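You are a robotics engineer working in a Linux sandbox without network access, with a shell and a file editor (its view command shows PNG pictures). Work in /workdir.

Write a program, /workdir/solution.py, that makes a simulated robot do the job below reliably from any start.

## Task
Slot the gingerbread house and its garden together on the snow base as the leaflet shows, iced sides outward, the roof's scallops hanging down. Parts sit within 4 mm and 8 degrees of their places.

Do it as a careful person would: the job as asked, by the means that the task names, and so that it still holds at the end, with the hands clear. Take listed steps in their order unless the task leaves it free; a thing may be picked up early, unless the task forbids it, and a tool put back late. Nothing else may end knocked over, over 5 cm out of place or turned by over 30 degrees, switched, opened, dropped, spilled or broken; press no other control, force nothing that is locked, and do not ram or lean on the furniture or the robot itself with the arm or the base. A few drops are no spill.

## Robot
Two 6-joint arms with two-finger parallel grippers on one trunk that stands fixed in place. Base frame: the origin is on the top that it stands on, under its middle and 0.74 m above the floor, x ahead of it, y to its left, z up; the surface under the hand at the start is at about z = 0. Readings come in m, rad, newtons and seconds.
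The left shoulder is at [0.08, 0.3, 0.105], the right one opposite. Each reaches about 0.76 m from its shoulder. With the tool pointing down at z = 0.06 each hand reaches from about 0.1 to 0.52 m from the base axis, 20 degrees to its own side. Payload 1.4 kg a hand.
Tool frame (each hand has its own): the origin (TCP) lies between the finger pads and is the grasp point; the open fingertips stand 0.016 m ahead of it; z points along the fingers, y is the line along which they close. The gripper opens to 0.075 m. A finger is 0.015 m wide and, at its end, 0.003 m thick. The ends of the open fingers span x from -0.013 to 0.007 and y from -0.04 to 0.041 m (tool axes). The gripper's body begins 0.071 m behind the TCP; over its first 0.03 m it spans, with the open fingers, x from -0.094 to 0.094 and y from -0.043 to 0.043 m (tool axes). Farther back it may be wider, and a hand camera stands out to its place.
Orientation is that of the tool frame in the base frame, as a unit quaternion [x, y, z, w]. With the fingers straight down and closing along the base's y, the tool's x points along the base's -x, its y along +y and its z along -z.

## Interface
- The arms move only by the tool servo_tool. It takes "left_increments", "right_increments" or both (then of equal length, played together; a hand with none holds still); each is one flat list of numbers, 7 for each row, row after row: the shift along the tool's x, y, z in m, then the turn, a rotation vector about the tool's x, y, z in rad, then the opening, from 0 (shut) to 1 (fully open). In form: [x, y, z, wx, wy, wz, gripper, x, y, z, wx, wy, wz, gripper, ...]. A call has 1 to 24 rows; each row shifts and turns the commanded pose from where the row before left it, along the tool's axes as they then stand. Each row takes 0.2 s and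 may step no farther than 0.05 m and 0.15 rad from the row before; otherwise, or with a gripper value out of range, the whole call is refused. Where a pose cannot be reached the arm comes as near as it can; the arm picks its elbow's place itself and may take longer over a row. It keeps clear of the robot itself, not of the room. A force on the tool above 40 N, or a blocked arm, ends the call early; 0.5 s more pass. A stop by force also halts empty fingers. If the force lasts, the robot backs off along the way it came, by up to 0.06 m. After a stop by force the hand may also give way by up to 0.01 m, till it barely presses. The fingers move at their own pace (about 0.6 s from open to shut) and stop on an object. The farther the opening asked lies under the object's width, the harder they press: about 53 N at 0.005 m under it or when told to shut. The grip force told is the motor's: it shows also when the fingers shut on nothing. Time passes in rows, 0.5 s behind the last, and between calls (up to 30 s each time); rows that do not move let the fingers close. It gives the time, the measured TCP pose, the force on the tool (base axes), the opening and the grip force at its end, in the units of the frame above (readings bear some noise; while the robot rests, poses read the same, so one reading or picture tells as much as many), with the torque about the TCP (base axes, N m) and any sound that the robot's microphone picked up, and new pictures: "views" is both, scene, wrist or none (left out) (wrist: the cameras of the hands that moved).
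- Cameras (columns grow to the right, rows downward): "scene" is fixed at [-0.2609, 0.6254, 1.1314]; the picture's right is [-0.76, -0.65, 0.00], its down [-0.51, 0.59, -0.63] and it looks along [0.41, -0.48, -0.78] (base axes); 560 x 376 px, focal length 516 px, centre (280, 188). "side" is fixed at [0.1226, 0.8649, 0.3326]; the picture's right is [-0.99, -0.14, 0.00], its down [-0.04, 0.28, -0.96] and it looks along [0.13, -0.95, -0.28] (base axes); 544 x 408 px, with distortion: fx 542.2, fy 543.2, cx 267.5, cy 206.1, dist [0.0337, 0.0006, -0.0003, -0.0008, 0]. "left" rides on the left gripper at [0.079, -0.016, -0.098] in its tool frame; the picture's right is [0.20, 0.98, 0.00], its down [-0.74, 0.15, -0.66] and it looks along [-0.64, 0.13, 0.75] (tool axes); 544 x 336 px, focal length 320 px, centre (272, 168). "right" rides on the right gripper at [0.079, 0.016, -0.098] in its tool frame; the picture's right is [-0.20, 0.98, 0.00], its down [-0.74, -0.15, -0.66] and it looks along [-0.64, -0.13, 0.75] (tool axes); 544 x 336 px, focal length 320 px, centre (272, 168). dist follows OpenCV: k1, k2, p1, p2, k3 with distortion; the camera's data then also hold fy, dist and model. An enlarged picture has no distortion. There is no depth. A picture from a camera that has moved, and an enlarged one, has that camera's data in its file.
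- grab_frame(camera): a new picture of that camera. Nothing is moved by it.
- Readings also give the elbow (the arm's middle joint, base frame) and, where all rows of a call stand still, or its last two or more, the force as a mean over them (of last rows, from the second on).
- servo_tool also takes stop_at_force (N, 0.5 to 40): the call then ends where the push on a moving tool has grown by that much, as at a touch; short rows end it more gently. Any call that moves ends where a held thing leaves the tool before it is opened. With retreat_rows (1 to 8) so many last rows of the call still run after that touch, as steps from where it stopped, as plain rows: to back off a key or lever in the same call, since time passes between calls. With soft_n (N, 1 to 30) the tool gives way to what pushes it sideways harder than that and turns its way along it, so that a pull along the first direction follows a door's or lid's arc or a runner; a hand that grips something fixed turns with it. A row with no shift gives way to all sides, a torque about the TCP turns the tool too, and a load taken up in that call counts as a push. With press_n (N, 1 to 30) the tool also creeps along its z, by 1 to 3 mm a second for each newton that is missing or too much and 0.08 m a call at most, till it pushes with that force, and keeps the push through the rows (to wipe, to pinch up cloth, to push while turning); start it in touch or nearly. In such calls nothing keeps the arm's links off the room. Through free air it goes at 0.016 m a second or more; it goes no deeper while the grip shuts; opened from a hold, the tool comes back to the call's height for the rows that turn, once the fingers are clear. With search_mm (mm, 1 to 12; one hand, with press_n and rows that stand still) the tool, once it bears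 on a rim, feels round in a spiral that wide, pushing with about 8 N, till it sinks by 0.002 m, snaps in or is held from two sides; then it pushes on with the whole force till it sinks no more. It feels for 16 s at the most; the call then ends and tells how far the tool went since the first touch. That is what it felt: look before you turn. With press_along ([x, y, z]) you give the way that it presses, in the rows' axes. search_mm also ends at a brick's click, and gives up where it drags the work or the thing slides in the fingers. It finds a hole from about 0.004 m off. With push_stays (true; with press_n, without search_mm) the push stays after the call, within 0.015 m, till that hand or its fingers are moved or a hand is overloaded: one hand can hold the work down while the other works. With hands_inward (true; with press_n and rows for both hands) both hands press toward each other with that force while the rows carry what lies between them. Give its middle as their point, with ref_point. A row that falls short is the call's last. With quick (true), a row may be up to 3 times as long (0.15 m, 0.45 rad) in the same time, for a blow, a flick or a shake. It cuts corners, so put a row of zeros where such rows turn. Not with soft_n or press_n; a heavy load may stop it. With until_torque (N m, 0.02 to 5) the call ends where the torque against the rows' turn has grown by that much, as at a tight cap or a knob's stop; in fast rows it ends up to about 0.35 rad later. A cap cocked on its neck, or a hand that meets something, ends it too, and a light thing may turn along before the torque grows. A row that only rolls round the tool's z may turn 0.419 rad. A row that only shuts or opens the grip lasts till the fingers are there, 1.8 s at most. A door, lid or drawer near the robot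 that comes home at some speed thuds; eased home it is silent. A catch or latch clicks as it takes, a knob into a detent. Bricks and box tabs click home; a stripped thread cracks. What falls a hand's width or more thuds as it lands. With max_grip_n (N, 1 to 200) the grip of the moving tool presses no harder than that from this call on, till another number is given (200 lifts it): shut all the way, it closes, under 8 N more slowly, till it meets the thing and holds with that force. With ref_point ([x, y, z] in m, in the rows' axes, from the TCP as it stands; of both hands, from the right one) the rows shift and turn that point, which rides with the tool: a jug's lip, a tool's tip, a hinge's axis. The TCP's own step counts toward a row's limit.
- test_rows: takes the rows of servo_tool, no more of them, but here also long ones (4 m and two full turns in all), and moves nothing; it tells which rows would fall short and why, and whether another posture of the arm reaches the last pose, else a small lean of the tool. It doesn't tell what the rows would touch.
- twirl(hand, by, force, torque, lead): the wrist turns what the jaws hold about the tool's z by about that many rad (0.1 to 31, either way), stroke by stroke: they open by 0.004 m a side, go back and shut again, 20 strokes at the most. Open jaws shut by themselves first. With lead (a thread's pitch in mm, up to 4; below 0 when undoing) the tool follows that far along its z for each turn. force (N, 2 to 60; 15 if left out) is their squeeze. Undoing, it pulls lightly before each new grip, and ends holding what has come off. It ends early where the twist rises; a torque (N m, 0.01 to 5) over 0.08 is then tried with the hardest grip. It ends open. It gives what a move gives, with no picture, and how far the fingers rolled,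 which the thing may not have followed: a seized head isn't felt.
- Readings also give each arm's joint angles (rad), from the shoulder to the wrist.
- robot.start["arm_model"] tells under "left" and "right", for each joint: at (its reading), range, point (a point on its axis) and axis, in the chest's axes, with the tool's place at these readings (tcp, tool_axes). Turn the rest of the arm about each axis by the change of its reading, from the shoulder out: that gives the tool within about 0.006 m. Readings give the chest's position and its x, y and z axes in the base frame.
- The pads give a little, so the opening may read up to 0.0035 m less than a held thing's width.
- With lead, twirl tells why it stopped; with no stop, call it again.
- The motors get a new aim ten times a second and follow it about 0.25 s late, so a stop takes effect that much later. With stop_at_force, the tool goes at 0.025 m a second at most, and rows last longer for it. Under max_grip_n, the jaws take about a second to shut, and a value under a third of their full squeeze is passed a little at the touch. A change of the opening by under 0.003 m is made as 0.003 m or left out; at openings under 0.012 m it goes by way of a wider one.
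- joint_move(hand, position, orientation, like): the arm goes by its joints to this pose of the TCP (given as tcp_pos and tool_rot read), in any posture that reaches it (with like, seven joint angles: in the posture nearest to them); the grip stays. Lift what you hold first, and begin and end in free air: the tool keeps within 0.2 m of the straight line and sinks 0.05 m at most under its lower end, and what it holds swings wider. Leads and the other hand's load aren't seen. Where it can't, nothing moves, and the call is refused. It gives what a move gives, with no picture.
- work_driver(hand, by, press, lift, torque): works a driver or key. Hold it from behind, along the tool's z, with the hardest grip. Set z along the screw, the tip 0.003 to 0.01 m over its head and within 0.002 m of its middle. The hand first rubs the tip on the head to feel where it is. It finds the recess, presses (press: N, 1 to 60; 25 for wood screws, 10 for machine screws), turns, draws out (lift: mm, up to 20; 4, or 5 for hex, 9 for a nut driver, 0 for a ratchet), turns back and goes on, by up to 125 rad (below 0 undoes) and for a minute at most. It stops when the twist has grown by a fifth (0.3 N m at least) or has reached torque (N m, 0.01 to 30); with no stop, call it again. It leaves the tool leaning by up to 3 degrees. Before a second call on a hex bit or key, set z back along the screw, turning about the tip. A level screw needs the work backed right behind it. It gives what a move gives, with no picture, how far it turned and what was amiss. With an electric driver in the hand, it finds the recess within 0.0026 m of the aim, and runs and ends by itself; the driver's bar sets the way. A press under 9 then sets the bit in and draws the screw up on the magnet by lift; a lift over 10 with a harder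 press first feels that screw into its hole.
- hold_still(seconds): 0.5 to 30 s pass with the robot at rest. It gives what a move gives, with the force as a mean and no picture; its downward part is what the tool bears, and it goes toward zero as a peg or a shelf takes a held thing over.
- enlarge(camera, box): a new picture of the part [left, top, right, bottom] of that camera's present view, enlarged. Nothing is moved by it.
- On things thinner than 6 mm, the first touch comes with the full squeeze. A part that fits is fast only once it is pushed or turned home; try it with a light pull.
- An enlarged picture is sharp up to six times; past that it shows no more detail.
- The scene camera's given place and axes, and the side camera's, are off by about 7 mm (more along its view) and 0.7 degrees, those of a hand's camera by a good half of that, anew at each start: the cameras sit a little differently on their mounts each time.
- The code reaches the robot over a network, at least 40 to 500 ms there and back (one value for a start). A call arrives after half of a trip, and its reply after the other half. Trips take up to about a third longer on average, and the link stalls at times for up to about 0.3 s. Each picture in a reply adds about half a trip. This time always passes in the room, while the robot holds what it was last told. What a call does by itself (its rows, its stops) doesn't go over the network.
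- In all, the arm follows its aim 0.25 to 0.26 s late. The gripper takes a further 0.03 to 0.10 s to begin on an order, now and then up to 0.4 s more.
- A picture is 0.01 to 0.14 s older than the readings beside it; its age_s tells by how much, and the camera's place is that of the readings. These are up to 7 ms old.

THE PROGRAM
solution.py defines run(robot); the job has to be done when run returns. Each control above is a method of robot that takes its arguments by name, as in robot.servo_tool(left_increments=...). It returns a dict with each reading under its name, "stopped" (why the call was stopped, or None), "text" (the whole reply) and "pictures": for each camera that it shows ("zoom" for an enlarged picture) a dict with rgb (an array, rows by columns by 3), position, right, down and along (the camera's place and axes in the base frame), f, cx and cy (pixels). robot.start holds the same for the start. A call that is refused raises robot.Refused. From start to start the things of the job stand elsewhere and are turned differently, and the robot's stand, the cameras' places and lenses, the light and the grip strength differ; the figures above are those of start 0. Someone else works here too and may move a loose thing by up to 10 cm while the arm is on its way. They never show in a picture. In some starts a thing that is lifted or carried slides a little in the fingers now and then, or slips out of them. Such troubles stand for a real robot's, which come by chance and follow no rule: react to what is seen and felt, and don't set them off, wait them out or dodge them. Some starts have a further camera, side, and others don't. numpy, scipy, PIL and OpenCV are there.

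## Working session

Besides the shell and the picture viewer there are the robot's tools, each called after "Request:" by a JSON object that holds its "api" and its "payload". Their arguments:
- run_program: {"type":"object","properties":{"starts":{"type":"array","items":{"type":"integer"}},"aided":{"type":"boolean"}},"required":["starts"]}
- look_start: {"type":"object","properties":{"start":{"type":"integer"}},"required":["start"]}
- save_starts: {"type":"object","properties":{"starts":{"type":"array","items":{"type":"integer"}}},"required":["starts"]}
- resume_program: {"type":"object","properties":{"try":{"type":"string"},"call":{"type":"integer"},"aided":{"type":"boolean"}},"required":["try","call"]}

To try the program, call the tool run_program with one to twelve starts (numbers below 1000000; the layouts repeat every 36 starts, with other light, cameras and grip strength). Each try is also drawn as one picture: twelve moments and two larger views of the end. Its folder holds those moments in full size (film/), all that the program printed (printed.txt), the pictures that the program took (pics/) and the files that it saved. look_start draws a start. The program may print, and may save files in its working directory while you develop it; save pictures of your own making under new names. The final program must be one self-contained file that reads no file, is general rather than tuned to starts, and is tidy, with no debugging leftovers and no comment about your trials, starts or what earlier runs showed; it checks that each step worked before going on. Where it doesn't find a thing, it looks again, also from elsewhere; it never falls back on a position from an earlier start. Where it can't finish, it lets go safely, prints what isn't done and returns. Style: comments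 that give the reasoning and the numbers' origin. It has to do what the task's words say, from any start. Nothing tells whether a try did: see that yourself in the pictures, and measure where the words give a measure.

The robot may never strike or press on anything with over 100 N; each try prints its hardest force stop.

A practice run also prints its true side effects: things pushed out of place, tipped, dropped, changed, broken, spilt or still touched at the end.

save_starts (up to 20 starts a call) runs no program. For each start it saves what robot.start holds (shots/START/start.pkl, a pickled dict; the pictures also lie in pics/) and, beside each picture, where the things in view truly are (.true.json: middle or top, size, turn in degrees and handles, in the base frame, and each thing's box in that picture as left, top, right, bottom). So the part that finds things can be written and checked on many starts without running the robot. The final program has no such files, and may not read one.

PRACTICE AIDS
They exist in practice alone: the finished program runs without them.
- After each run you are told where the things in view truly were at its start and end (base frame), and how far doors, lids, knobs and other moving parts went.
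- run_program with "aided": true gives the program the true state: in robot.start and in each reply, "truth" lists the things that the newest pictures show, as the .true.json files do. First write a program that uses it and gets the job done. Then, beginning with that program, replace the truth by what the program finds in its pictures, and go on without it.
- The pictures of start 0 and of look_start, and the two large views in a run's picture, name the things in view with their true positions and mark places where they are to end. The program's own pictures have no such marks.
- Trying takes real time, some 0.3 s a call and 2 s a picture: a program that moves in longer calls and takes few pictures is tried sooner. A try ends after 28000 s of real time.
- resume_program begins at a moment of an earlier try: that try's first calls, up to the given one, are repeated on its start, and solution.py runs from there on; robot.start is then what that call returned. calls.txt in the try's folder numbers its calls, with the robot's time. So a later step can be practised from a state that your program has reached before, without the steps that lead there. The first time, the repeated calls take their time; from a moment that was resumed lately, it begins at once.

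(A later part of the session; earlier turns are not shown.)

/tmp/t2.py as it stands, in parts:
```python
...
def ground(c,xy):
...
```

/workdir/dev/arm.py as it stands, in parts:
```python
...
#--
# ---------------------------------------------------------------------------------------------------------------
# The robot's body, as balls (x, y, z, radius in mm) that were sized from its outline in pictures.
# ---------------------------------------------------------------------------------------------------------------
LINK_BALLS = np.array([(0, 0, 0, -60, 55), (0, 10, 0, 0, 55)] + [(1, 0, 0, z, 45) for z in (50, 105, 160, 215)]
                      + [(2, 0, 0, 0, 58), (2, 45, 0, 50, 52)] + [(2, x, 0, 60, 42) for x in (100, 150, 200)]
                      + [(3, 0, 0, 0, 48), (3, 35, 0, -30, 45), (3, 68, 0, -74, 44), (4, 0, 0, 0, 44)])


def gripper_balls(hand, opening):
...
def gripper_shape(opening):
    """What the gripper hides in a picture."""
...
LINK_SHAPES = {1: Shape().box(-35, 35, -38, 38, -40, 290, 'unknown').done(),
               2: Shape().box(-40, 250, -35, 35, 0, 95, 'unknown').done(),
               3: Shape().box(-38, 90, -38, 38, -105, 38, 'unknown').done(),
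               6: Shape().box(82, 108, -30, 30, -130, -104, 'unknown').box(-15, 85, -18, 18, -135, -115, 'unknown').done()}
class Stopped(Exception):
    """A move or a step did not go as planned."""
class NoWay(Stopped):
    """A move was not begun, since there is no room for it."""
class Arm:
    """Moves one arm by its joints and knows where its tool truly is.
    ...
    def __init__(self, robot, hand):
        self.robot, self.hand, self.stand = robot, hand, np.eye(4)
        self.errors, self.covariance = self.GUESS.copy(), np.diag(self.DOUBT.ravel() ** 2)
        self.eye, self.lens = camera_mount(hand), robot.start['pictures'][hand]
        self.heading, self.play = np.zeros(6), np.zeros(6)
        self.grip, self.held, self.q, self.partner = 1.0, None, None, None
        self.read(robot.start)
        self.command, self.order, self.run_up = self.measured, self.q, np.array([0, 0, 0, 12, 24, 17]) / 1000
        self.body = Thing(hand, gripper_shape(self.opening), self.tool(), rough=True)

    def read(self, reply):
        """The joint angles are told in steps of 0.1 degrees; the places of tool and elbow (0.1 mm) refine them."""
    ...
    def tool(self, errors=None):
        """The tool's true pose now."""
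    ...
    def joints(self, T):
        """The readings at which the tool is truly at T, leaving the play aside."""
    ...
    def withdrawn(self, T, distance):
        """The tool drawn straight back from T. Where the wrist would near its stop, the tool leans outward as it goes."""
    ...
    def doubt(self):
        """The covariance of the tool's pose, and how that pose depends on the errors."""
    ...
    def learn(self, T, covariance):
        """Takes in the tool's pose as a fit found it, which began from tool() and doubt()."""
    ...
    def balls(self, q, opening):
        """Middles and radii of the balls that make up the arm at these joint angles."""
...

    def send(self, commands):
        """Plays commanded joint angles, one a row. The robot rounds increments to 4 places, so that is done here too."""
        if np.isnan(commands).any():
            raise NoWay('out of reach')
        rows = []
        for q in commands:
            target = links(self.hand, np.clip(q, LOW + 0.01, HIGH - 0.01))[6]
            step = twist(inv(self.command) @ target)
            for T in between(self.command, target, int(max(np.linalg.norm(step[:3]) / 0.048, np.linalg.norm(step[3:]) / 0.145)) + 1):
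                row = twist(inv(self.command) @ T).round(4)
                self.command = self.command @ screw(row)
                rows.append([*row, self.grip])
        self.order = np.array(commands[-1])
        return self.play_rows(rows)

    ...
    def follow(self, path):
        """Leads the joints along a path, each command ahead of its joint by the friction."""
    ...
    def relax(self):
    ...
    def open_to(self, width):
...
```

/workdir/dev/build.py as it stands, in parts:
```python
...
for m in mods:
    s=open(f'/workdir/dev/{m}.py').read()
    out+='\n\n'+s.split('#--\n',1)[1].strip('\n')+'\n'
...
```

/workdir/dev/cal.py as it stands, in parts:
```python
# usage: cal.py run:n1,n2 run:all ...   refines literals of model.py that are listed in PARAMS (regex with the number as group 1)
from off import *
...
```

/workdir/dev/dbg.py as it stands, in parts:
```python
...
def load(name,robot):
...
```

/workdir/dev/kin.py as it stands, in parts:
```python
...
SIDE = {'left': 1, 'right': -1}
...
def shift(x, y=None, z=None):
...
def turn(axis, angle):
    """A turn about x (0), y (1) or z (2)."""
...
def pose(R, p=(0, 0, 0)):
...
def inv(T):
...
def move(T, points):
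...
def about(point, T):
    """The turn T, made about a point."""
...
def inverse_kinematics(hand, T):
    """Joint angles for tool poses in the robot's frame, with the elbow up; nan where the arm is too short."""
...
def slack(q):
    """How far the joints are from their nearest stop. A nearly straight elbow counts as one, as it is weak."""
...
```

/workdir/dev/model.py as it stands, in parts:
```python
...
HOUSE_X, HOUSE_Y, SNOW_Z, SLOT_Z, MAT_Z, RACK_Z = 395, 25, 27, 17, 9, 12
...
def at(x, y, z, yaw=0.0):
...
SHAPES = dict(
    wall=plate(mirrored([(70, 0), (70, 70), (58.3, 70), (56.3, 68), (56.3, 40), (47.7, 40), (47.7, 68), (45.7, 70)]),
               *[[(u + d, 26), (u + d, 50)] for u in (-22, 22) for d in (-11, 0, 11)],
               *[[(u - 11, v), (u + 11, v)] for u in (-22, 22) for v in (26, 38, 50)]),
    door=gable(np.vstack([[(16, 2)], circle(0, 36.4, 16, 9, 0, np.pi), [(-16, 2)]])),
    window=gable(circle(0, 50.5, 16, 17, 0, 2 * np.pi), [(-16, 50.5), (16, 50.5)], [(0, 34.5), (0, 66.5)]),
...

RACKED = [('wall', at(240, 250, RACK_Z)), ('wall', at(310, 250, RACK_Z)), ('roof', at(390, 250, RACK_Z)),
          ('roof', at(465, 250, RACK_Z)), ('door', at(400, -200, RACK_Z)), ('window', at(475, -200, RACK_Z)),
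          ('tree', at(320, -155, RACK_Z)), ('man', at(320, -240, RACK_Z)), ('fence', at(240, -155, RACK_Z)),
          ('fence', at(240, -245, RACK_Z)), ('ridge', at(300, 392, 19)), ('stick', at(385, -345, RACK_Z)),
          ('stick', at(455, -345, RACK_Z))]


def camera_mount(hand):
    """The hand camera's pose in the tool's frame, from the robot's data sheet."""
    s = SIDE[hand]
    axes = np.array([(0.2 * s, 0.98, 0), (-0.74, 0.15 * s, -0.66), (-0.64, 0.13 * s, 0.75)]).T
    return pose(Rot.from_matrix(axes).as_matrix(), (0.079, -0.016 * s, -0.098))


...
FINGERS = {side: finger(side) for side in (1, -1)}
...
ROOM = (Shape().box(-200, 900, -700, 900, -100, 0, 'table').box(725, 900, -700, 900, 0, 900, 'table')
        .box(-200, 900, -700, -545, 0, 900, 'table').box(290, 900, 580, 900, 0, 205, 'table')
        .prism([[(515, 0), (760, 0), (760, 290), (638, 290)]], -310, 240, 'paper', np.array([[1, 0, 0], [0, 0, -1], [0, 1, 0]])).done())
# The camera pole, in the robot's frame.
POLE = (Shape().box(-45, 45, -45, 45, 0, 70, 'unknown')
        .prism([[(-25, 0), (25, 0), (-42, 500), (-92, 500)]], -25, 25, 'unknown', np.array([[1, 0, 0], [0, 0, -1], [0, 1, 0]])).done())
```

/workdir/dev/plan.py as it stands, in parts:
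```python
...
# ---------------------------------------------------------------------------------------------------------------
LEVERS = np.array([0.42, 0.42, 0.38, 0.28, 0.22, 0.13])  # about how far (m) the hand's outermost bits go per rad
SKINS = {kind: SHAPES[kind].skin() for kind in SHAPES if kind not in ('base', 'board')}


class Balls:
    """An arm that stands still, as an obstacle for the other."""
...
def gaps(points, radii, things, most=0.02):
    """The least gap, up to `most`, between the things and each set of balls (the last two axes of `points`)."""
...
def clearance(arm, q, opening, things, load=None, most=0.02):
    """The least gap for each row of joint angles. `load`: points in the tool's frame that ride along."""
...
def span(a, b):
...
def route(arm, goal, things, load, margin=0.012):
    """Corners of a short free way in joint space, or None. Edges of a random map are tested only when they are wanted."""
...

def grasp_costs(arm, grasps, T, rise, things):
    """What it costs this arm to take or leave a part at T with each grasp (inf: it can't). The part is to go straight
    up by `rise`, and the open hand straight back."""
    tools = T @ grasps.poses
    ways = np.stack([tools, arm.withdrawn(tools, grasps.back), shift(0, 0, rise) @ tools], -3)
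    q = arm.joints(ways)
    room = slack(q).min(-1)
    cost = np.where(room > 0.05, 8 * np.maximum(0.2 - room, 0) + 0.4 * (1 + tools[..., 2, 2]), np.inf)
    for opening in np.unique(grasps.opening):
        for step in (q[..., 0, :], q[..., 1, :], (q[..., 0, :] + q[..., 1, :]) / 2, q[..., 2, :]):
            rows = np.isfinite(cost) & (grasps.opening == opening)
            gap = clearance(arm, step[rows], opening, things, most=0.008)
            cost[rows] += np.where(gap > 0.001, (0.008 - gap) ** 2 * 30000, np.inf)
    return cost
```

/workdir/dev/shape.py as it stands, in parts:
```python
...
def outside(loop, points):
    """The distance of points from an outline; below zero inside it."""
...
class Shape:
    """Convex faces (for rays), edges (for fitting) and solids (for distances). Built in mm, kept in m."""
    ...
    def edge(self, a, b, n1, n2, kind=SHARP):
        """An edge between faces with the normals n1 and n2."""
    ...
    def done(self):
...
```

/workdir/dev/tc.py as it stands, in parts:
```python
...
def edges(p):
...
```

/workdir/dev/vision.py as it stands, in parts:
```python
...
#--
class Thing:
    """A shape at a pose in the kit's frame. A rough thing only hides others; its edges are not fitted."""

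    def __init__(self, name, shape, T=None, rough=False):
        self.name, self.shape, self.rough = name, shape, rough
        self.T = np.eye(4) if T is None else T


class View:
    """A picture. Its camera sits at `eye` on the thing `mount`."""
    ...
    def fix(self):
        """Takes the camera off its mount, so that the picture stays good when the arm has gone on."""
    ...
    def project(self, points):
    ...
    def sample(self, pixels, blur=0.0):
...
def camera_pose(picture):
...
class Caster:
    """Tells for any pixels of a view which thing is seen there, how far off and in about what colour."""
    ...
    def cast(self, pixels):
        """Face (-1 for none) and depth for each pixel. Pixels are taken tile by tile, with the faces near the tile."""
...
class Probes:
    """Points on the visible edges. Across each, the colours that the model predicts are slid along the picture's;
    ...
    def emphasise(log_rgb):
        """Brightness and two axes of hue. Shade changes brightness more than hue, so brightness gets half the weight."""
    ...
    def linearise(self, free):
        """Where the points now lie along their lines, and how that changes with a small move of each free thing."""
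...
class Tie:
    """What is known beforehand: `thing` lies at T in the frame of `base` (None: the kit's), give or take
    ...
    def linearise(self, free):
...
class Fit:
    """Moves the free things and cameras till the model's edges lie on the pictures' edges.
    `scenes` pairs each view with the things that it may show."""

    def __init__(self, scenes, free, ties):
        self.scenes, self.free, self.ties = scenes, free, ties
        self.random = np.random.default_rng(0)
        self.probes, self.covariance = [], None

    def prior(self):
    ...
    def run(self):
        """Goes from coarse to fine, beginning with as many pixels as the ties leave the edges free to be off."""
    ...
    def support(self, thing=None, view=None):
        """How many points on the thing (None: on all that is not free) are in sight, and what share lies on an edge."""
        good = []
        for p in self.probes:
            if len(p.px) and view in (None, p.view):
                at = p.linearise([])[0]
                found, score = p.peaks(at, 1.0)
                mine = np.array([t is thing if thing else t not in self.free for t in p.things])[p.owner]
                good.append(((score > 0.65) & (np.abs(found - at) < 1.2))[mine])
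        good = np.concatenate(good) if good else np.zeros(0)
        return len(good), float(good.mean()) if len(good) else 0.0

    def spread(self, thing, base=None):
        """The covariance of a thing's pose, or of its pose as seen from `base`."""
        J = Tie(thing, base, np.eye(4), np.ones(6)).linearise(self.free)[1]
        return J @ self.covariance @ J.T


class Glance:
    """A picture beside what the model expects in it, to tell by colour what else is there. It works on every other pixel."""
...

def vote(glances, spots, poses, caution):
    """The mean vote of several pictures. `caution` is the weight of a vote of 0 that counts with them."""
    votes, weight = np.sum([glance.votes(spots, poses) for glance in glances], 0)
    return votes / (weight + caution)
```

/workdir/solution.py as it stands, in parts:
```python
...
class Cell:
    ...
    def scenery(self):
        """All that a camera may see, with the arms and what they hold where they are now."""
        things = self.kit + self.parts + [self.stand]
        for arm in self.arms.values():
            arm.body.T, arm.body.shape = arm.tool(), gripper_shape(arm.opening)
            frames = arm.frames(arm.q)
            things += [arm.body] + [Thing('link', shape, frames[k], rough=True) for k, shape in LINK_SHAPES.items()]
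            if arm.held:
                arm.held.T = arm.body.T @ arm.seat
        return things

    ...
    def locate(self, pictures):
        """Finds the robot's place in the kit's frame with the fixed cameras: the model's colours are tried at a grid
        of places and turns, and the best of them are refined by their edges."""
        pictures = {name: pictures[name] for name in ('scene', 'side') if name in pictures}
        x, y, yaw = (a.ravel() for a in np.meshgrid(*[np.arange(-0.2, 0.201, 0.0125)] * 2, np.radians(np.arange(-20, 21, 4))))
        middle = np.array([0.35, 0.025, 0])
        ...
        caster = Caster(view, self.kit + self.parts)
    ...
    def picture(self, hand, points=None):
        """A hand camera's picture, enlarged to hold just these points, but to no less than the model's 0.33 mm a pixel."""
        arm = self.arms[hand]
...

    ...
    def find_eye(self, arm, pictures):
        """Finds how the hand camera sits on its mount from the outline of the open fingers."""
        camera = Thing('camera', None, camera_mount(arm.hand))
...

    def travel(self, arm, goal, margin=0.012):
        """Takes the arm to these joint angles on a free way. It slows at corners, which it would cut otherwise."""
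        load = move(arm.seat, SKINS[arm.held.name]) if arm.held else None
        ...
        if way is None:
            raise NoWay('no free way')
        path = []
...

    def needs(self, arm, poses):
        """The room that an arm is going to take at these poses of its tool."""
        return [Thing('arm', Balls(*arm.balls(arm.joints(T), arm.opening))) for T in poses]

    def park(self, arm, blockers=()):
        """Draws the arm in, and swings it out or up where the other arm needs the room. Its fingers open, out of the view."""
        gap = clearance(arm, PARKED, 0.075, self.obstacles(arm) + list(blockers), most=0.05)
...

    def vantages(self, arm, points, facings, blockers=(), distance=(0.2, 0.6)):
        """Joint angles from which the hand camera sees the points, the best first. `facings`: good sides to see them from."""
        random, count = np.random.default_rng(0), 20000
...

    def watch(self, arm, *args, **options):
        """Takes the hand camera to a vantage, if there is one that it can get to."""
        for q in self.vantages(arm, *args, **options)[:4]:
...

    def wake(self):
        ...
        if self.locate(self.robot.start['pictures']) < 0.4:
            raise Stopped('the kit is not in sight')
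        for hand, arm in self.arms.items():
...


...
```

```bash
cd /workdir/dev; cp -r /workdir/dev /workdir/dev_ctx7_backup; python3 - <<'EOF'
import re
def sub(f,a,b):
    s=open(f).read(); assert s.count(a)==1,(f,a,s.count(a)); open(f,'w').write(s.replace(a,b))
# ---- model
sub('model.py',""".box(-200, 900, -700, -545, 0, 900, 'table').box(290, 900, 580, 900, 0, 205, 'table')
""",""".box(-200, 900, -700, -545, 0, 900, 'table').box(-200, 260, -700, -495, 0, 900, 'table')
        .box(290, 900, 580, 900, 0, 205, 'table')
""")
sub('model.py',"""def camera_mount(hand):""","""# A map of the table (m), and the height of the bare kit on it.
GRID = np.stack(np.meshgrid(np.arange(0.05, 0.58, 0.002), np.arange(-0.52, 0.56, 0.002), indexing='ij'), -1)
GROUND = np.max([(outside(loop, GRID.reshape(-1, 2)) < 0) * top for kind in ('base', 'board')
                 for loop, bottom, top, frame in SHAPES[kind].solids], 0).reshape(GRID.shape[:2])


def grounded(poses, points):
    \"\"\"The poses, each lowered or raised till these points of a part just touch the ground.\"\"\"
    points = move(poses, points)
    cells = np.clip(np.rint((points[..., :2] - GRID[0, 0]) / 0.002).astype(int), 0, np.array(GROUND.shape) - 1)
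    return shift(np.outer((GROUND[cells[..., 0], cells[..., 1]] - points[..., 2]).max(1), (0, 0, 1))) @ poses


def camera_mount(hand):""")
sub('model.py',"""          ('stick', at(455, -345, RACK_Z))]


# A map""","""          ('stick', at(455, -345, RACK_Z))]
SWEETS = ('gumdrop', 'gumdrop', 'chimney')  # these are strewn about

# A map""")
# ---- vision
sub('vision.py',"""        \"\"\"How many points on the thing (None: on all that is not free) are in sight, and what share lies on an edge.\"\"\"
        good = []""","""        \"\"\"What share of the points in sight on the thing (None: on all that is not free) lies on an edge in the
        pictures. Five more points count as misses, since a handful proves nothing.\"\"\"
        good = [np.zeros(5)]""")
sub('vision.py',"""        good = np.concatenate(good) if good else np.zeros(0)
        return len(good), float(good.mean()) if len(good) else 0.0

    def spread(self, thing, base=None):
        \"\"\"The covariance of a thing's pose, or of its pose as seen from `base`.\"\"\"
        J = Tie(thing, base, np.eye(4), np.ones(6)).linearise(self.free)[1]
        return J @ self.covariance @ J.T
""","""        return np.concatenate(good).mean()

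    def spread(self, thing):
        \"\"\"The covariance of a free thing's pose.\"\"\"
        k = 6 * self.free.index(thing)
        return self.covariance[k:k + 6, k:k + 6]


def fit_part(scenes, focus, ties=()):
    \"\"\"A fit in which one part matters, whose tie is `focus`. If few of its edges are found, it is sought again four
    times as far afield. That finds chance likenesses too, so it has to do clearly better.\"\"\"
    ties, results = [focus, *ties], []
    before = [tie.thing.T for tie in ties]
    for _ in range(2):
        fit = Fit(scenes, ties).run()
        share = fit.support(focus.thing)
        if share > 0.55 and not results or results and share > max(SEEN, results[0][1] + 0.15):
            return fit, share
        results.append((fit, share, [tie.thing.T for tie in ties]))
        focus.weight = focus.weight / 4
        for tie, T in zip(ties, before):
            tie.thing.T = T
    fit, share, poses = results[0]
    for tie, T in zip(ties, poses):
        tie.thing.T = T
    return fit, share
""")
sub('vision.py',"""    def __init__(self, scenes, free, ties):
        self.scenes, self.free, self.ties = scenes, free, ties""","""    def __init__(self, scenes, ties):
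        self.scenes, self.ties, self.free = scenes, ties, [tie.thing for tie in ties]""")
sub('vision.py',"""    \"\"\"Moves the free things and cameras till""","""    \"\"\"Moves the things and cameras that have ties till""")
sub('vision.py',"""#--
class Thing:""","""#--
# ---------------------------------------------------------------------------------------------------------------
# Seeing: a model's edges are fitted to a picture's, and its colours are voted on.
# ---------------------------------------------------------------------------------------------------------------
SEEN = 0.45  # a fit is believed from this share of edges on; chance gives up to about 0.35


class Thing:""")
# ---- plan
sub('plan.py',"""    random = np.random.default_rng(0)
    ends""","""    ends""")
s=open('plan.py').read().replace('random.','RANDOM.')
s=s.replace("LEVERS = ","RANDOM = np.random.default_rng(0)  # shared, so that a second try goes another way\nLEVERS = ")
s=s[:s.index('def grasp_costs')]+'''def grasp_costs(arm, tools, back, opening, rise, things, strict=True):
    """What it costs this arm to take or leave a part at each pose of its tool (inf: it can't). The part is to go
    straight up by `rise`, and the open hand straight back. A plan is `strict`, to leave room for an uneven grip."""
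    q = arm.joints(np.stack([tools, arm.withdrawn(tools, back), shift(0, 0, rise) @ tools], -3))
    room = slack(q).min(-1)
    cost = np.where(room > (0.05 if strict else 0.02), 8 * np.maximum(0.2 - room, 0) + 0.4 * (1 + tools[..., 2, 2]), np.inf)
    for width in np.unique(opening):
        for step in (q[..., 0, :], q[..., 1, :], (q[..., 0, :] + q[..., 1, :]) / 2, q[..., 2, :]):
            rows = np.isfinite(cost) & (opening == width)
            gap = clearance(arm, step[rows], width, things, most=0.008)
            cost[rows] += np.where(gap > (0.001 if strict else 0), (0.008 - gap) ** 2 * 30000, np.inf)
    # Nothing should stand between the hand camera and the fingers.
    rows = np.isfinite(cost)
    sight = move(tools[rows], np.outer(np.arange(0.1, 0.8, 0.04), arm.eye[:3, 3]))
    cost[rows] += gaps(sight, np.zeros(1), things, most=0.003) < 0.002
    return cost
'''
open('plan.py','w').write(s)
EOF
cat > /workdir/dev/cell.py <<'EOF'
from plan import *
from contextlib import suppress
#--
# ---------------------------------------------------------------------------------------------------------------
# The work cell: where everything is, how that is seen, and how the arms get about.
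# Spreads are in m along x, y, z and in rad about them.
# ---------------------------------------------------------------------------------------------------------------
FIXED_CAMERA_DOUBT = [0.006, 0.006, 0.012, 0.01, 0.01, 0.01]  # the data sheet's 7 mm and 0.7 degrees
HAND_CAMERA_DOUBT = [0.003, 0.003, 0.007, 0.005, 0.005, 0.005]
STANDING = [0.001, 0.002, 0.0003, 0.005, 0.03, 0.012]  # the play of a part in a rack
LYING = [0.003, 0.003, 0.0005, 0.01, 0.01, 0.1]  # a loose part on the ground
PARKED = np.array([(swing, -0.45, elbow, 1.1, np.pi / 2, 0) for swing in (0, -0.3, -0.6) for elbow in (1.95, 1.45)])
OUTLOOKS = np.array([(x, y, 0.03) for x in (0.22, 0.33, 0.45) for y in (-0.37, -0.2, 0.025, 0.22, 0.39)])
# A loose part that hasn't been found yet may lie anywhere in this layer.
BLANKET = Thing('blanket', Shape().box(50, 600, -520, 560, 0, 35, 'unknown').done())


class Cell:
    def __init__(self, robot):
        self.robot = robot
        self.arms = {hand: Arm(robot, hand) for hand in SIDE}
        self.arms['left'].partner, self.arms['right'].partner = self.arms['right'], self.arms['left']
        self.kit = [Thing(kind, SHAPES[kind]) for kind in ('base', 'board')]
        self.parts = [Thing(kind, SHAPES[kind], T) for kind, T in RACKED]
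        self.stand = Thing('stand', POLE, rough=True)
        self.snapshots = []

    def scenery(self):
        """All that a camera may see, with the arms and what they hold where they are now."""
        things = self.kit + self.parts + [self.stand]
        for arm in self.arms.values():
            arm.body.T, arm.body.shape = arm.tool(), gripper_shape(arm.opening)
            frames = arm.frames(arm.q)
            things += [arm.body] + [Thing('link', shape, frames[k], rough=True) for k, shape in LINK_SHAPES.items()]
            if arm.held:
                arm.held.T = arm.body.T @ arm.seat
        return things

    def fixtures(self, spared):
        """All that stands still, but for one part."""
        return self.kit + [part for part in self.parts if part is not spared] + [self.stand, Thing('room', ROOM)]

    def obstacles(self, arm):
        self.scenery()
        other = arm.partner
        return self.fixtures(arm.held) + [Thing('arm', Balls(*other.balls(other.q, other.opening)))]

    def locate(self, pictures):
        """Finds the robot's place in the kit's frame with the fixed cameras: the model's colours are tried at a grid
        of places and turns, and the best of them are refined by their edges."""
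        pictures = {name: pictures[name] for name in ('scene', 'side') if name in pictures}
        x, y, yaw = (a.ravel() for a in np.meshgrid(*[np.arange(-0.2, 0.201, 0.0125)] * 2, np.radians(np.arange(-20, 21, 4))))
        middle = np.array([0.35, 0.025, 0])
        places = shift(middle + np.c_[x, y, 0 * x]) @ turn(2, yaw) @ shift(-middle)
        view = View(pictures['scene'], Thing('camera', None, camera_pose(pictures['scene'])))
        caster = Caster(view, self.kit + self.parts)
        pixels = np.stack(np.meshgrid(*(np.arange(-20.0, n + 20, 3) for n in view.size)), -1).reshape(-1, 2)
        faces, depth = caster.cast(pixels)
        chosen = np.random.default_rng(0).permutation(np.nonzero(faces >= 0)[0])[:600]
        points = view.T[:3, 3] + view.rays(pixels[chosen]) * depth[chosen, None]
        model = Probes.emphasise(caster.colours[faces[chosen]])
        model -= model.mean(0)
        scores = []
        for chunk in np.array_split(places, 12):
            seen = Probes.emphasise(view.sample(view.project(move(chunk, points))[0], 2.0))
            seen -= seen.mean(1, keepdims=True)
            scores.append((seen * model).sum((1, 2)) / np.sqrt((seen ** 2).sum((1, 2)) + 1))
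        scores, results = np.concatenate(scores), []
        for _ in range(4):
            best = scores.argmax()
            scores[np.hypot(x - x[best], y - y[best]) < 0.03] = -np.inf
            self.stand_at(inv(places[best]))
            cameras = {name: Thing(name, None, self.stand.T @ camera_pose(picture)) for name, picture in pictures.items()}
            ties = [Tie(self.stand, None, self.stand.T, [0.012, 0.012, 0.0005, 0.0005, 0.0005, 0.035], self.stand.T @ shift(middle))]
            ties += [Tie(cameras[name], self.stand, camera_pose(picture), FIXED_CAMERA_DOUBT) for name, picture in pictures.items()]
            things = self.scenery()
            fit = Fit([(View(picture, cameras[name]), things) for name, picture in pictures.items()], ties).run()
            results.append((fit.support(), self.stand.T))
            if results[-1][0] > 0.5:
                break
        support, T = max(results, key=lambda result: result[0])
        self.stand_at(T)
        return support

    def stand_at(self, T):
        self.stand.T = T
        for arm in self.arms.values():
            arm.stand = T

    def picture(self, hand, points=None):
        """A hand camera's picture, enlarged to hold just these points, but to no less than the model's 0.33 mm a pixel."""
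        arm = self.arms[hand]
        whole = View(arm.lens, arm.body, arm.eye)
        if points is not None:
            px, depth = whole.project(points)
            size = whole.size * min(1, max(*((np.ptp(px, axis=0) + 24) / whole.size), 0.00033 * whole.f / depth.mean()))
            corner = np.clip((px.min(0) + px.max(0) - size) / 2, 0, whole.size - size)
            if size[0] < 0.85 * whole.size[0]:
                box = [int(v) for v in (*corner, *(corner + size))]
                return View(self.robot.enlarge(camera=hand, box=box)['pictures']['zoom'], arm.body, arm.eye)
        return View(self.robot.grab_frame(camera=hand)['pictures'][hand], arm.body, arm.eye)

    def fit(self, views, focus=None, ties=(), touching=None):
        """Fits the tools and the things with ties to the views, and tells how well the part in `focus` shows. An arm
        that is `touching` something bends, so nothing is learnt about it then."""
        things = self.scenery()
        scenes = [(view, things) for view in views]
        arms = [arm for arm in self.arms.values() if any(view.mount is arm.body for view in views)]
        ties = [*ties, *(Tie(arm.body, None, arm.body.T, arm.doubt()[0] + (arm is touching) * 16 * arm.SCATTER) for arm in arms)]
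        fit, share = fit_part(scenes, focus, ties) if focus else (Fit(scenes, ties).run(), 0)
        for arm in arms:
            if arm is not touching and any(view.mount is arm.body and fit.support(view=view) > SEEN for view in views):
                arm.learn(arm.body.T, fit.spread(arm.body))
            if arm.held and share > 0.4:
                arm.seat = inv(arm.body.T) @ arm.held.T
        if focus and share < 0.35 and not focus.base:
            focus.thing.T = focus.T
        return share

    @staticmethod
    def resting(part):
        """The tie of a part that waits to be taken."""
        if part.name not in SWEETS and part.T[2, 2] > 0.95:
            return Tie(part, None, part.T, STANDING)
        return Tie(part, None, part.T, LYING, inv(part.T) @ shift(move(part.T, part.shape.middle)))

    def find_eye(self, arm, pictures):
        """Finds how the hand camera sits on its mount from the outline of the open fingers."""
        camera = Thing('camera', None, camera_mount(arm.hand))
        fingers = [Thing('finger', shape, shift(0, side * arm.opening / 2, 0)) for side, shape in FINGERS.items()]
        Fit([(View(picture, camera), fingers) for picture in pictures], [Tie(camera, None, camera.T, HAND_CAMERA_DOUBT)]).run()
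        arm.eye = camera.T

    def travel(self, arm, goal, margin=0.012):
        """Takes the arm to these joint angles on a free way. It slows at corners, which it would cut otherwise."""
        way = route(arm, goal, self.obstacles(arm), arm.load(), margin) if slack(goal) > 0 else None
        if way is None:
            raise NoWay('no free way')
        path = []
        for a, b in zip(way, way[1:]):
            share = np.linspace(0, np.pi, int(span(a, b) / 0.02) + 4)[1:]
            path.append(a + np.outer((1 - np.cos(share)) / 2, b - a))
        arm.follow(np.vstack(path))

    def needs(self, arm, poses):
        """The room that an arm is going to take at these poses of its tool."""
        return [Thing('arm', Balls(*arm.balls(q, arm.opening))) for q in map(arm.joints, poses) if slack(q) > 0]

    def park(self, arm, blockers=()):
        """Draws the arm in, and swings it out or up where the other arm needs the room. Its fingers open, out of the view."""
        gap = clearance(arm, PARKED, 0.075, self.obstacles(arm) + list(blockers), most=0.05)
        home = PARKED[gap.round(3).argmax()]
        if span(arm.q, home) > 0.03:
            self.travel(arm, home, 0.02)
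        if arm.grip < 1:
            arm.open_to(0.075)

    def vantages(self, arm, points, facings, blockers=(), distance=(0.2, 0.6)):
        """Joint angles from which the hand camera sees the points, the best first. `facings`: good sides to see them from."""
        count, target = 20000, points.mean(0)
        facings = facings / np.linalg.norm(facings, axis=1)[:, None]
        toward = RANDOM.standard_normal((count, 3)) * 0.6 + RANDOM.choice(facings, count)
        toward /= np.linalg.norm(toward, axis=1)[:, None]
        far = RANDOM.uniform(*distance, count)
        right = np.cross(toward, RANDOM.standard_normal((count, 3)))
        right /= np.linalg.norm(right, axis=1)[:, None]
        cameras = shift(target + toward * far[:, None])
        cameras[:, :3, :3] = np.stack([right, np.cross(right, toward), -toward], -1)
        # The fingers fill the picture's lower half, so the target goes into the upper one.
        q = arm.joints(cameras @ turn(1, RANDOM.uniform(-0.15, 0.15, count)) @ turn(0, -0.18) @ inv(arm.eye))
        cost = 3 * (1 - (toward @ facings.T).max(1)) + 3 * far + 0.7 * span(q, arm.q)
        order = np.argsort(cost)
        order = order[((slack(q) > 0.12) & (toward[:, 2] > 0.1))[order]][:400]
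        things = self.obstacles(arm) + list(blockers)
        order = order[clearance(arm, q[order], arm.opening, things + [BLANKET], most=0.03) > 0.025]
        # Rays end a little short of the points, which lie on things.
        rays = cameras[order, None, :3, 3] - points
        length = np.linalg.norm(rays, axis=2, keepdims=True)
        steps = np.r_[0.012:0.1:0.004, 0.1:0.3:0.012][:, None]
        along = points[:, None] + (rays / length)[:, :, None] * np.minimum(steps, length[..., None] - 0.02)
        hidden = (gaps(along, np.zeros(1), things, most=0.003) < 0.002).mean(1) if len(order) else 0
        return q[order[np.argsort(cost[order] + 4 * hidden)]]

    def watch(self, arm, *args, **options):
        """Takes the hand camera to a vantage, if there is one that it can get to."""
        for q in self.vantages(arm, *args, **options)[:4]:
            with suppress(NoWay):
                self.travel(arm, q, 0.02)
                arm.relax()
                return

    def wake(self):
        """Finds the kit, lifts the hands clear and learns how their cameras sit."""
        if self.locate(self.robot.start['pictures']) < 0.4:
            raise Stopped('the kit is not in sight')
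        for hand, arm in self.arms.items():
            pictures = [self.robot.start['pictures'][hand]]
            raised = inverse_kinematics(hand, shift(0, 0, 0.028) @ arm.measured)
            # The wrist can't point straight down much higher than this, so the hand tips outward as it rises on.
            tipped = inverse_kinematics(hand, shift(-0.02, 0, 0.1) @ about(arm.measured[:3, 3], turn(1, -0.45)) @ arm.measured)
            for q in (raised, tipped):
                arm.follow(np.linspace(arm.q, q, 8)[1:])
                pictures.append(self.robot.grab_frame(camera=hand)['pictures'][hand])
            self.find_eye(arm, pictures)
            self.fit([View(pictures[-1], arm.body, arm.eye)])

    def survey(self):
        """Each hand looks over its own side and the snow base from several sides, which also teaches its arm's errors."""
        for arm in self.arms.values():
            s = SIDE[arm.hand]
            for y, facing in ((0.25 * s, (-0.6, 0, 1)), (0.2 * s, (0, 0.7 * s, 1)), (HOUSE_Y / 1000, (0, s, 0.9)),
                              (HOUSE_Y / 1000, (-0.7, 0.3 * s, 1)), (0.25 * s, (0.2, -0.4 * s, 1))):
                self.snapshot(arm, move(shift(0.35, y, 0.03), [(-0.05, 0, 0), (0.05, 0, 0)]), [facing], (0.27, 0.4))
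            self.park(arm)

    def snapshot(self, arm, points, facings, distance):
        """Takes a picture from a vantage and keeps it, with the robot as it stands in it."""
        self.watch(arm, points, np.array(facings), distance=distance)
        view = self.picture(arm.hand)
        self.fit([view])
        robot = [Thing(thing.name, thing.shape, thing.T, rough=True) for thing in self.scenery() if thing.rough]
        self.snapshots.append((view.fix(), robot))
        return view

    def onlooker(self, point):
        """The arm on this point's side, with the other one out of its way."""
        arm = self.arms['left' if point[1] > HOUSE_Y / 1000 else 'right']
        self.park(arm.partner)
        return arm

    def study(self, part):
        """Takes two close snapshots of a part, the second across the first."""
        skin = SKINS[part.name]
        points = move(part.T, skin[::len(skin) // 8 + 1])
        arm = self.onlooker(points.mean(0))
        around = [(np.cos(a), np.sin(a), 1) for a in np.arange(8) * np.pi / 4]
        x, y, _ = self.snapshot(arm, points, around, (0.2, 0.35)).T[:3, 3] - points.mean(0)
        self.snapshot(arm, points, [(y, -x, np.hypot(x, y)), (-y, x, np.hypot(x, y))], (0.2, 0.35))

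    def glances(self, part, snapshots):
        """Snapshots, beside what would be in them without this part."""
        others = self.kit + [other for other in self.parts if other is not part]
        return [Glance(view, others + robot) for view, robot in snapshots]

    def likeness(self, part, snapshots):
        """How far the colours bear out that the part is where it is thought to be: from -1 (gone) to 1."""
        return vote(self.glances(part, snapshots), part.shape.spots(80), part.T)

    def polish(self, focus, snapshots):
        """Fits a part's edges in snapshots, and tells how well it shows."""
        part = focus.thing
        things = self.kit + [other for other in self.parts if other is not part] + [part]
        share = fit_part([(view, things + robot) for view, robot in snapshots], focus)[1]
        if share < 0.35:
            part.T = focus.T
        return share

    def spot(self, part, likely):
        """Gives a part the pose that the snapshots' colours favour most, and returns its vote. Besides the `likely`
        poses it is tried all over the table, standing and lying, and then ever closer to the three best spots."""
        glances, shape = self.glances(part, self.snapshots), part.shape
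        attitudes = turn(1, np.array([0, 0.5, -0.5]) * np.pi) @ shift(-shape.middle)

        def tried(x, y, yaw, attitude, count):
            spots = shape.spots(count)
            poses = grounded(shift(np.c_[x, y, 0 * x]) @ turn(2, yaw) @ attitudes[attitude], spots[0])
            return poses, vote(glances, spots, poses)
        x, y = GRID[::3, ::3].reshape(-1, 2).T
        scores = tried(x, y, RANDOM.uniform(-np.pi, np.pi, len(x)), RANDOM.integers(0, 3, len(x)), 30)[1]
        found = list(zip(vote(glances, shape.spots(80), likely) + 0.05, likely))
        for _ in range(3):
            k = scores.argmax()
            scores[np.hypot(x - x[k], y - y[k]) < 0.03] = -1
            best, attitude = np.array([x[k], y[k], 0]), RANDOM.integers(0, 3, 3000)
            reach = np.array([0.4 * np.ptp(shape.corners)] * 2 + [np.pi])
            for narrowing in (1, 0.25, 0.08):
                draws = best + narrowing * reach * RANDOM.uniform(-1, 1, (len(attitude), 3))
                poses, votes = tried(*draws.T, attitude, 80)
                best, attitude = draws[votes.argmax()], np.full(400, attitude[votes.argmax()])
            found.append((votes.max(), poses[votes.argmax()]))
        score, part.T = max(found, key=lambda entry: entry[0])
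        return score

    def find(self, part, likely):
        """Looks for a part from more and more outlooks, the nearest first. Whatever looks like it is studied closely.
        A true part gets a vote of 0.45 or more then; the board's rim and the like stay under that."""
        outlooks = sorted(OUTLOOKS, key=lambda point: np.linalg.norm(point - part.T[:3, 3]))
        studied = []
        while outlooks:
            score = self.spot(part, likely) if self.snapshots else 0
            middle = move(part.T, part.shape.middle)
            if score > 0.3 and all(np.linalg.norm(middle - point) > 0.02 for point in studied):
                studied.append(middle)
                self.study(part)
            elif score > 0.43:
                self.polish(self.resting(part), self.snapshots[-2:])
                return True
            else:
                point = outlooks.pop(0)
                self.snapshot(self.onlooker(point), point[None], [(0, 0, 1)], (0.25, 0.4))
        return False
EOF
python3 - <<'EOF'
def sub(f,a,b):
    s=open(f).read(); assert s.count(a)==1,(f,a,s.count(a)); open(f,'w').write(s.replace(a,b))
import os; os.chdir('/workdir/dev')
sub('vision.py','''def vote(glances, spots, poses, caution):
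    """The mean vote of several pictures. `caution` is the weight of a vote of 0 that counts with them."""
    votes, weight = np.sum([glance.votes(spots, poses) for glance in glances], 0)
    return votes / (weight + caution)''','''def vote(glances, spots, poses):
    """The mean vote of several pictures. A vote of 0 counts with them, so that a glimpse doesn't decide."""
    votes, weight = np.sum([glance.votes(spots, poses) for glance in glances], 0)
    return votes / (weight + 1)''')
sub('plan.py',"SKINS = {kind: SHAPES[kind].skin() for kind in SHAPES if kind not in ('base', 'board')}\n","")
sub('model.py',"\nRACKED = [","SKINS = {kind: SHAPES[kind].skin() for kind in SHAPES if kind not in ('base', 'board')}\n\nRACKED = [")
sub('arm.py','''    def send(self, commands):''','''    def load(self):
        """Points on what the hand holds, in the tool's frame."""
        return move(self.seat, SKINS[self.held.name]) if self.held else None

    def send(self, commands):''')
sub('arm.py',"self.grip, self.held, self.q, self.partner = 1.0, None, None, None","self.grip, self.q, self.partner = 1.0, None, None\n        self.held = self.seat = None  # the part in the hand, and its pose in the tool's frame")
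EOF
grep -n "see\b\|inspect\|vote" /workdir/runs/046*/log.txt | head -12
```

```text
33:[631 295]   > inspect (3) right tcp [291.7  54.2  95.6] [179.3 -14.5 -14.7] open 24.2 F0.0 (59, 0.288135593220339)
67:[674 385]   > inspect (3) right tcp [289.7   1.5  96.6] [179.3 -14.9 -15.3] open 23.5 F0.0 (155, 0.7419354838709677)
102:[734 511]   > inspect (3) right tcp [288.7  83.7 107. ] [-179.3   15.1  -90.2] open 20.7 F0.1 (622, 0.09163987138263666)
136:[779 581]   > inspect (3) right tcp [289.  -57.7 109.9] [179.5  13.7 -90.4] open 20.9 F0.1 (465, 0.4021505376344086)
170:[824 649]   > inspect (3) right tcp [239.3  74.2  72.7] [179.9  14.  -90.1] open 20.9 F0.0 (441, 0.49206349206349204)
204:[872 716]   > inspect (3) right tcp [238.3 -34.7  76.3] [179.7  -1.1 -89.9] open 20.9 F0.1 (495, 0.5797979797979798)
```

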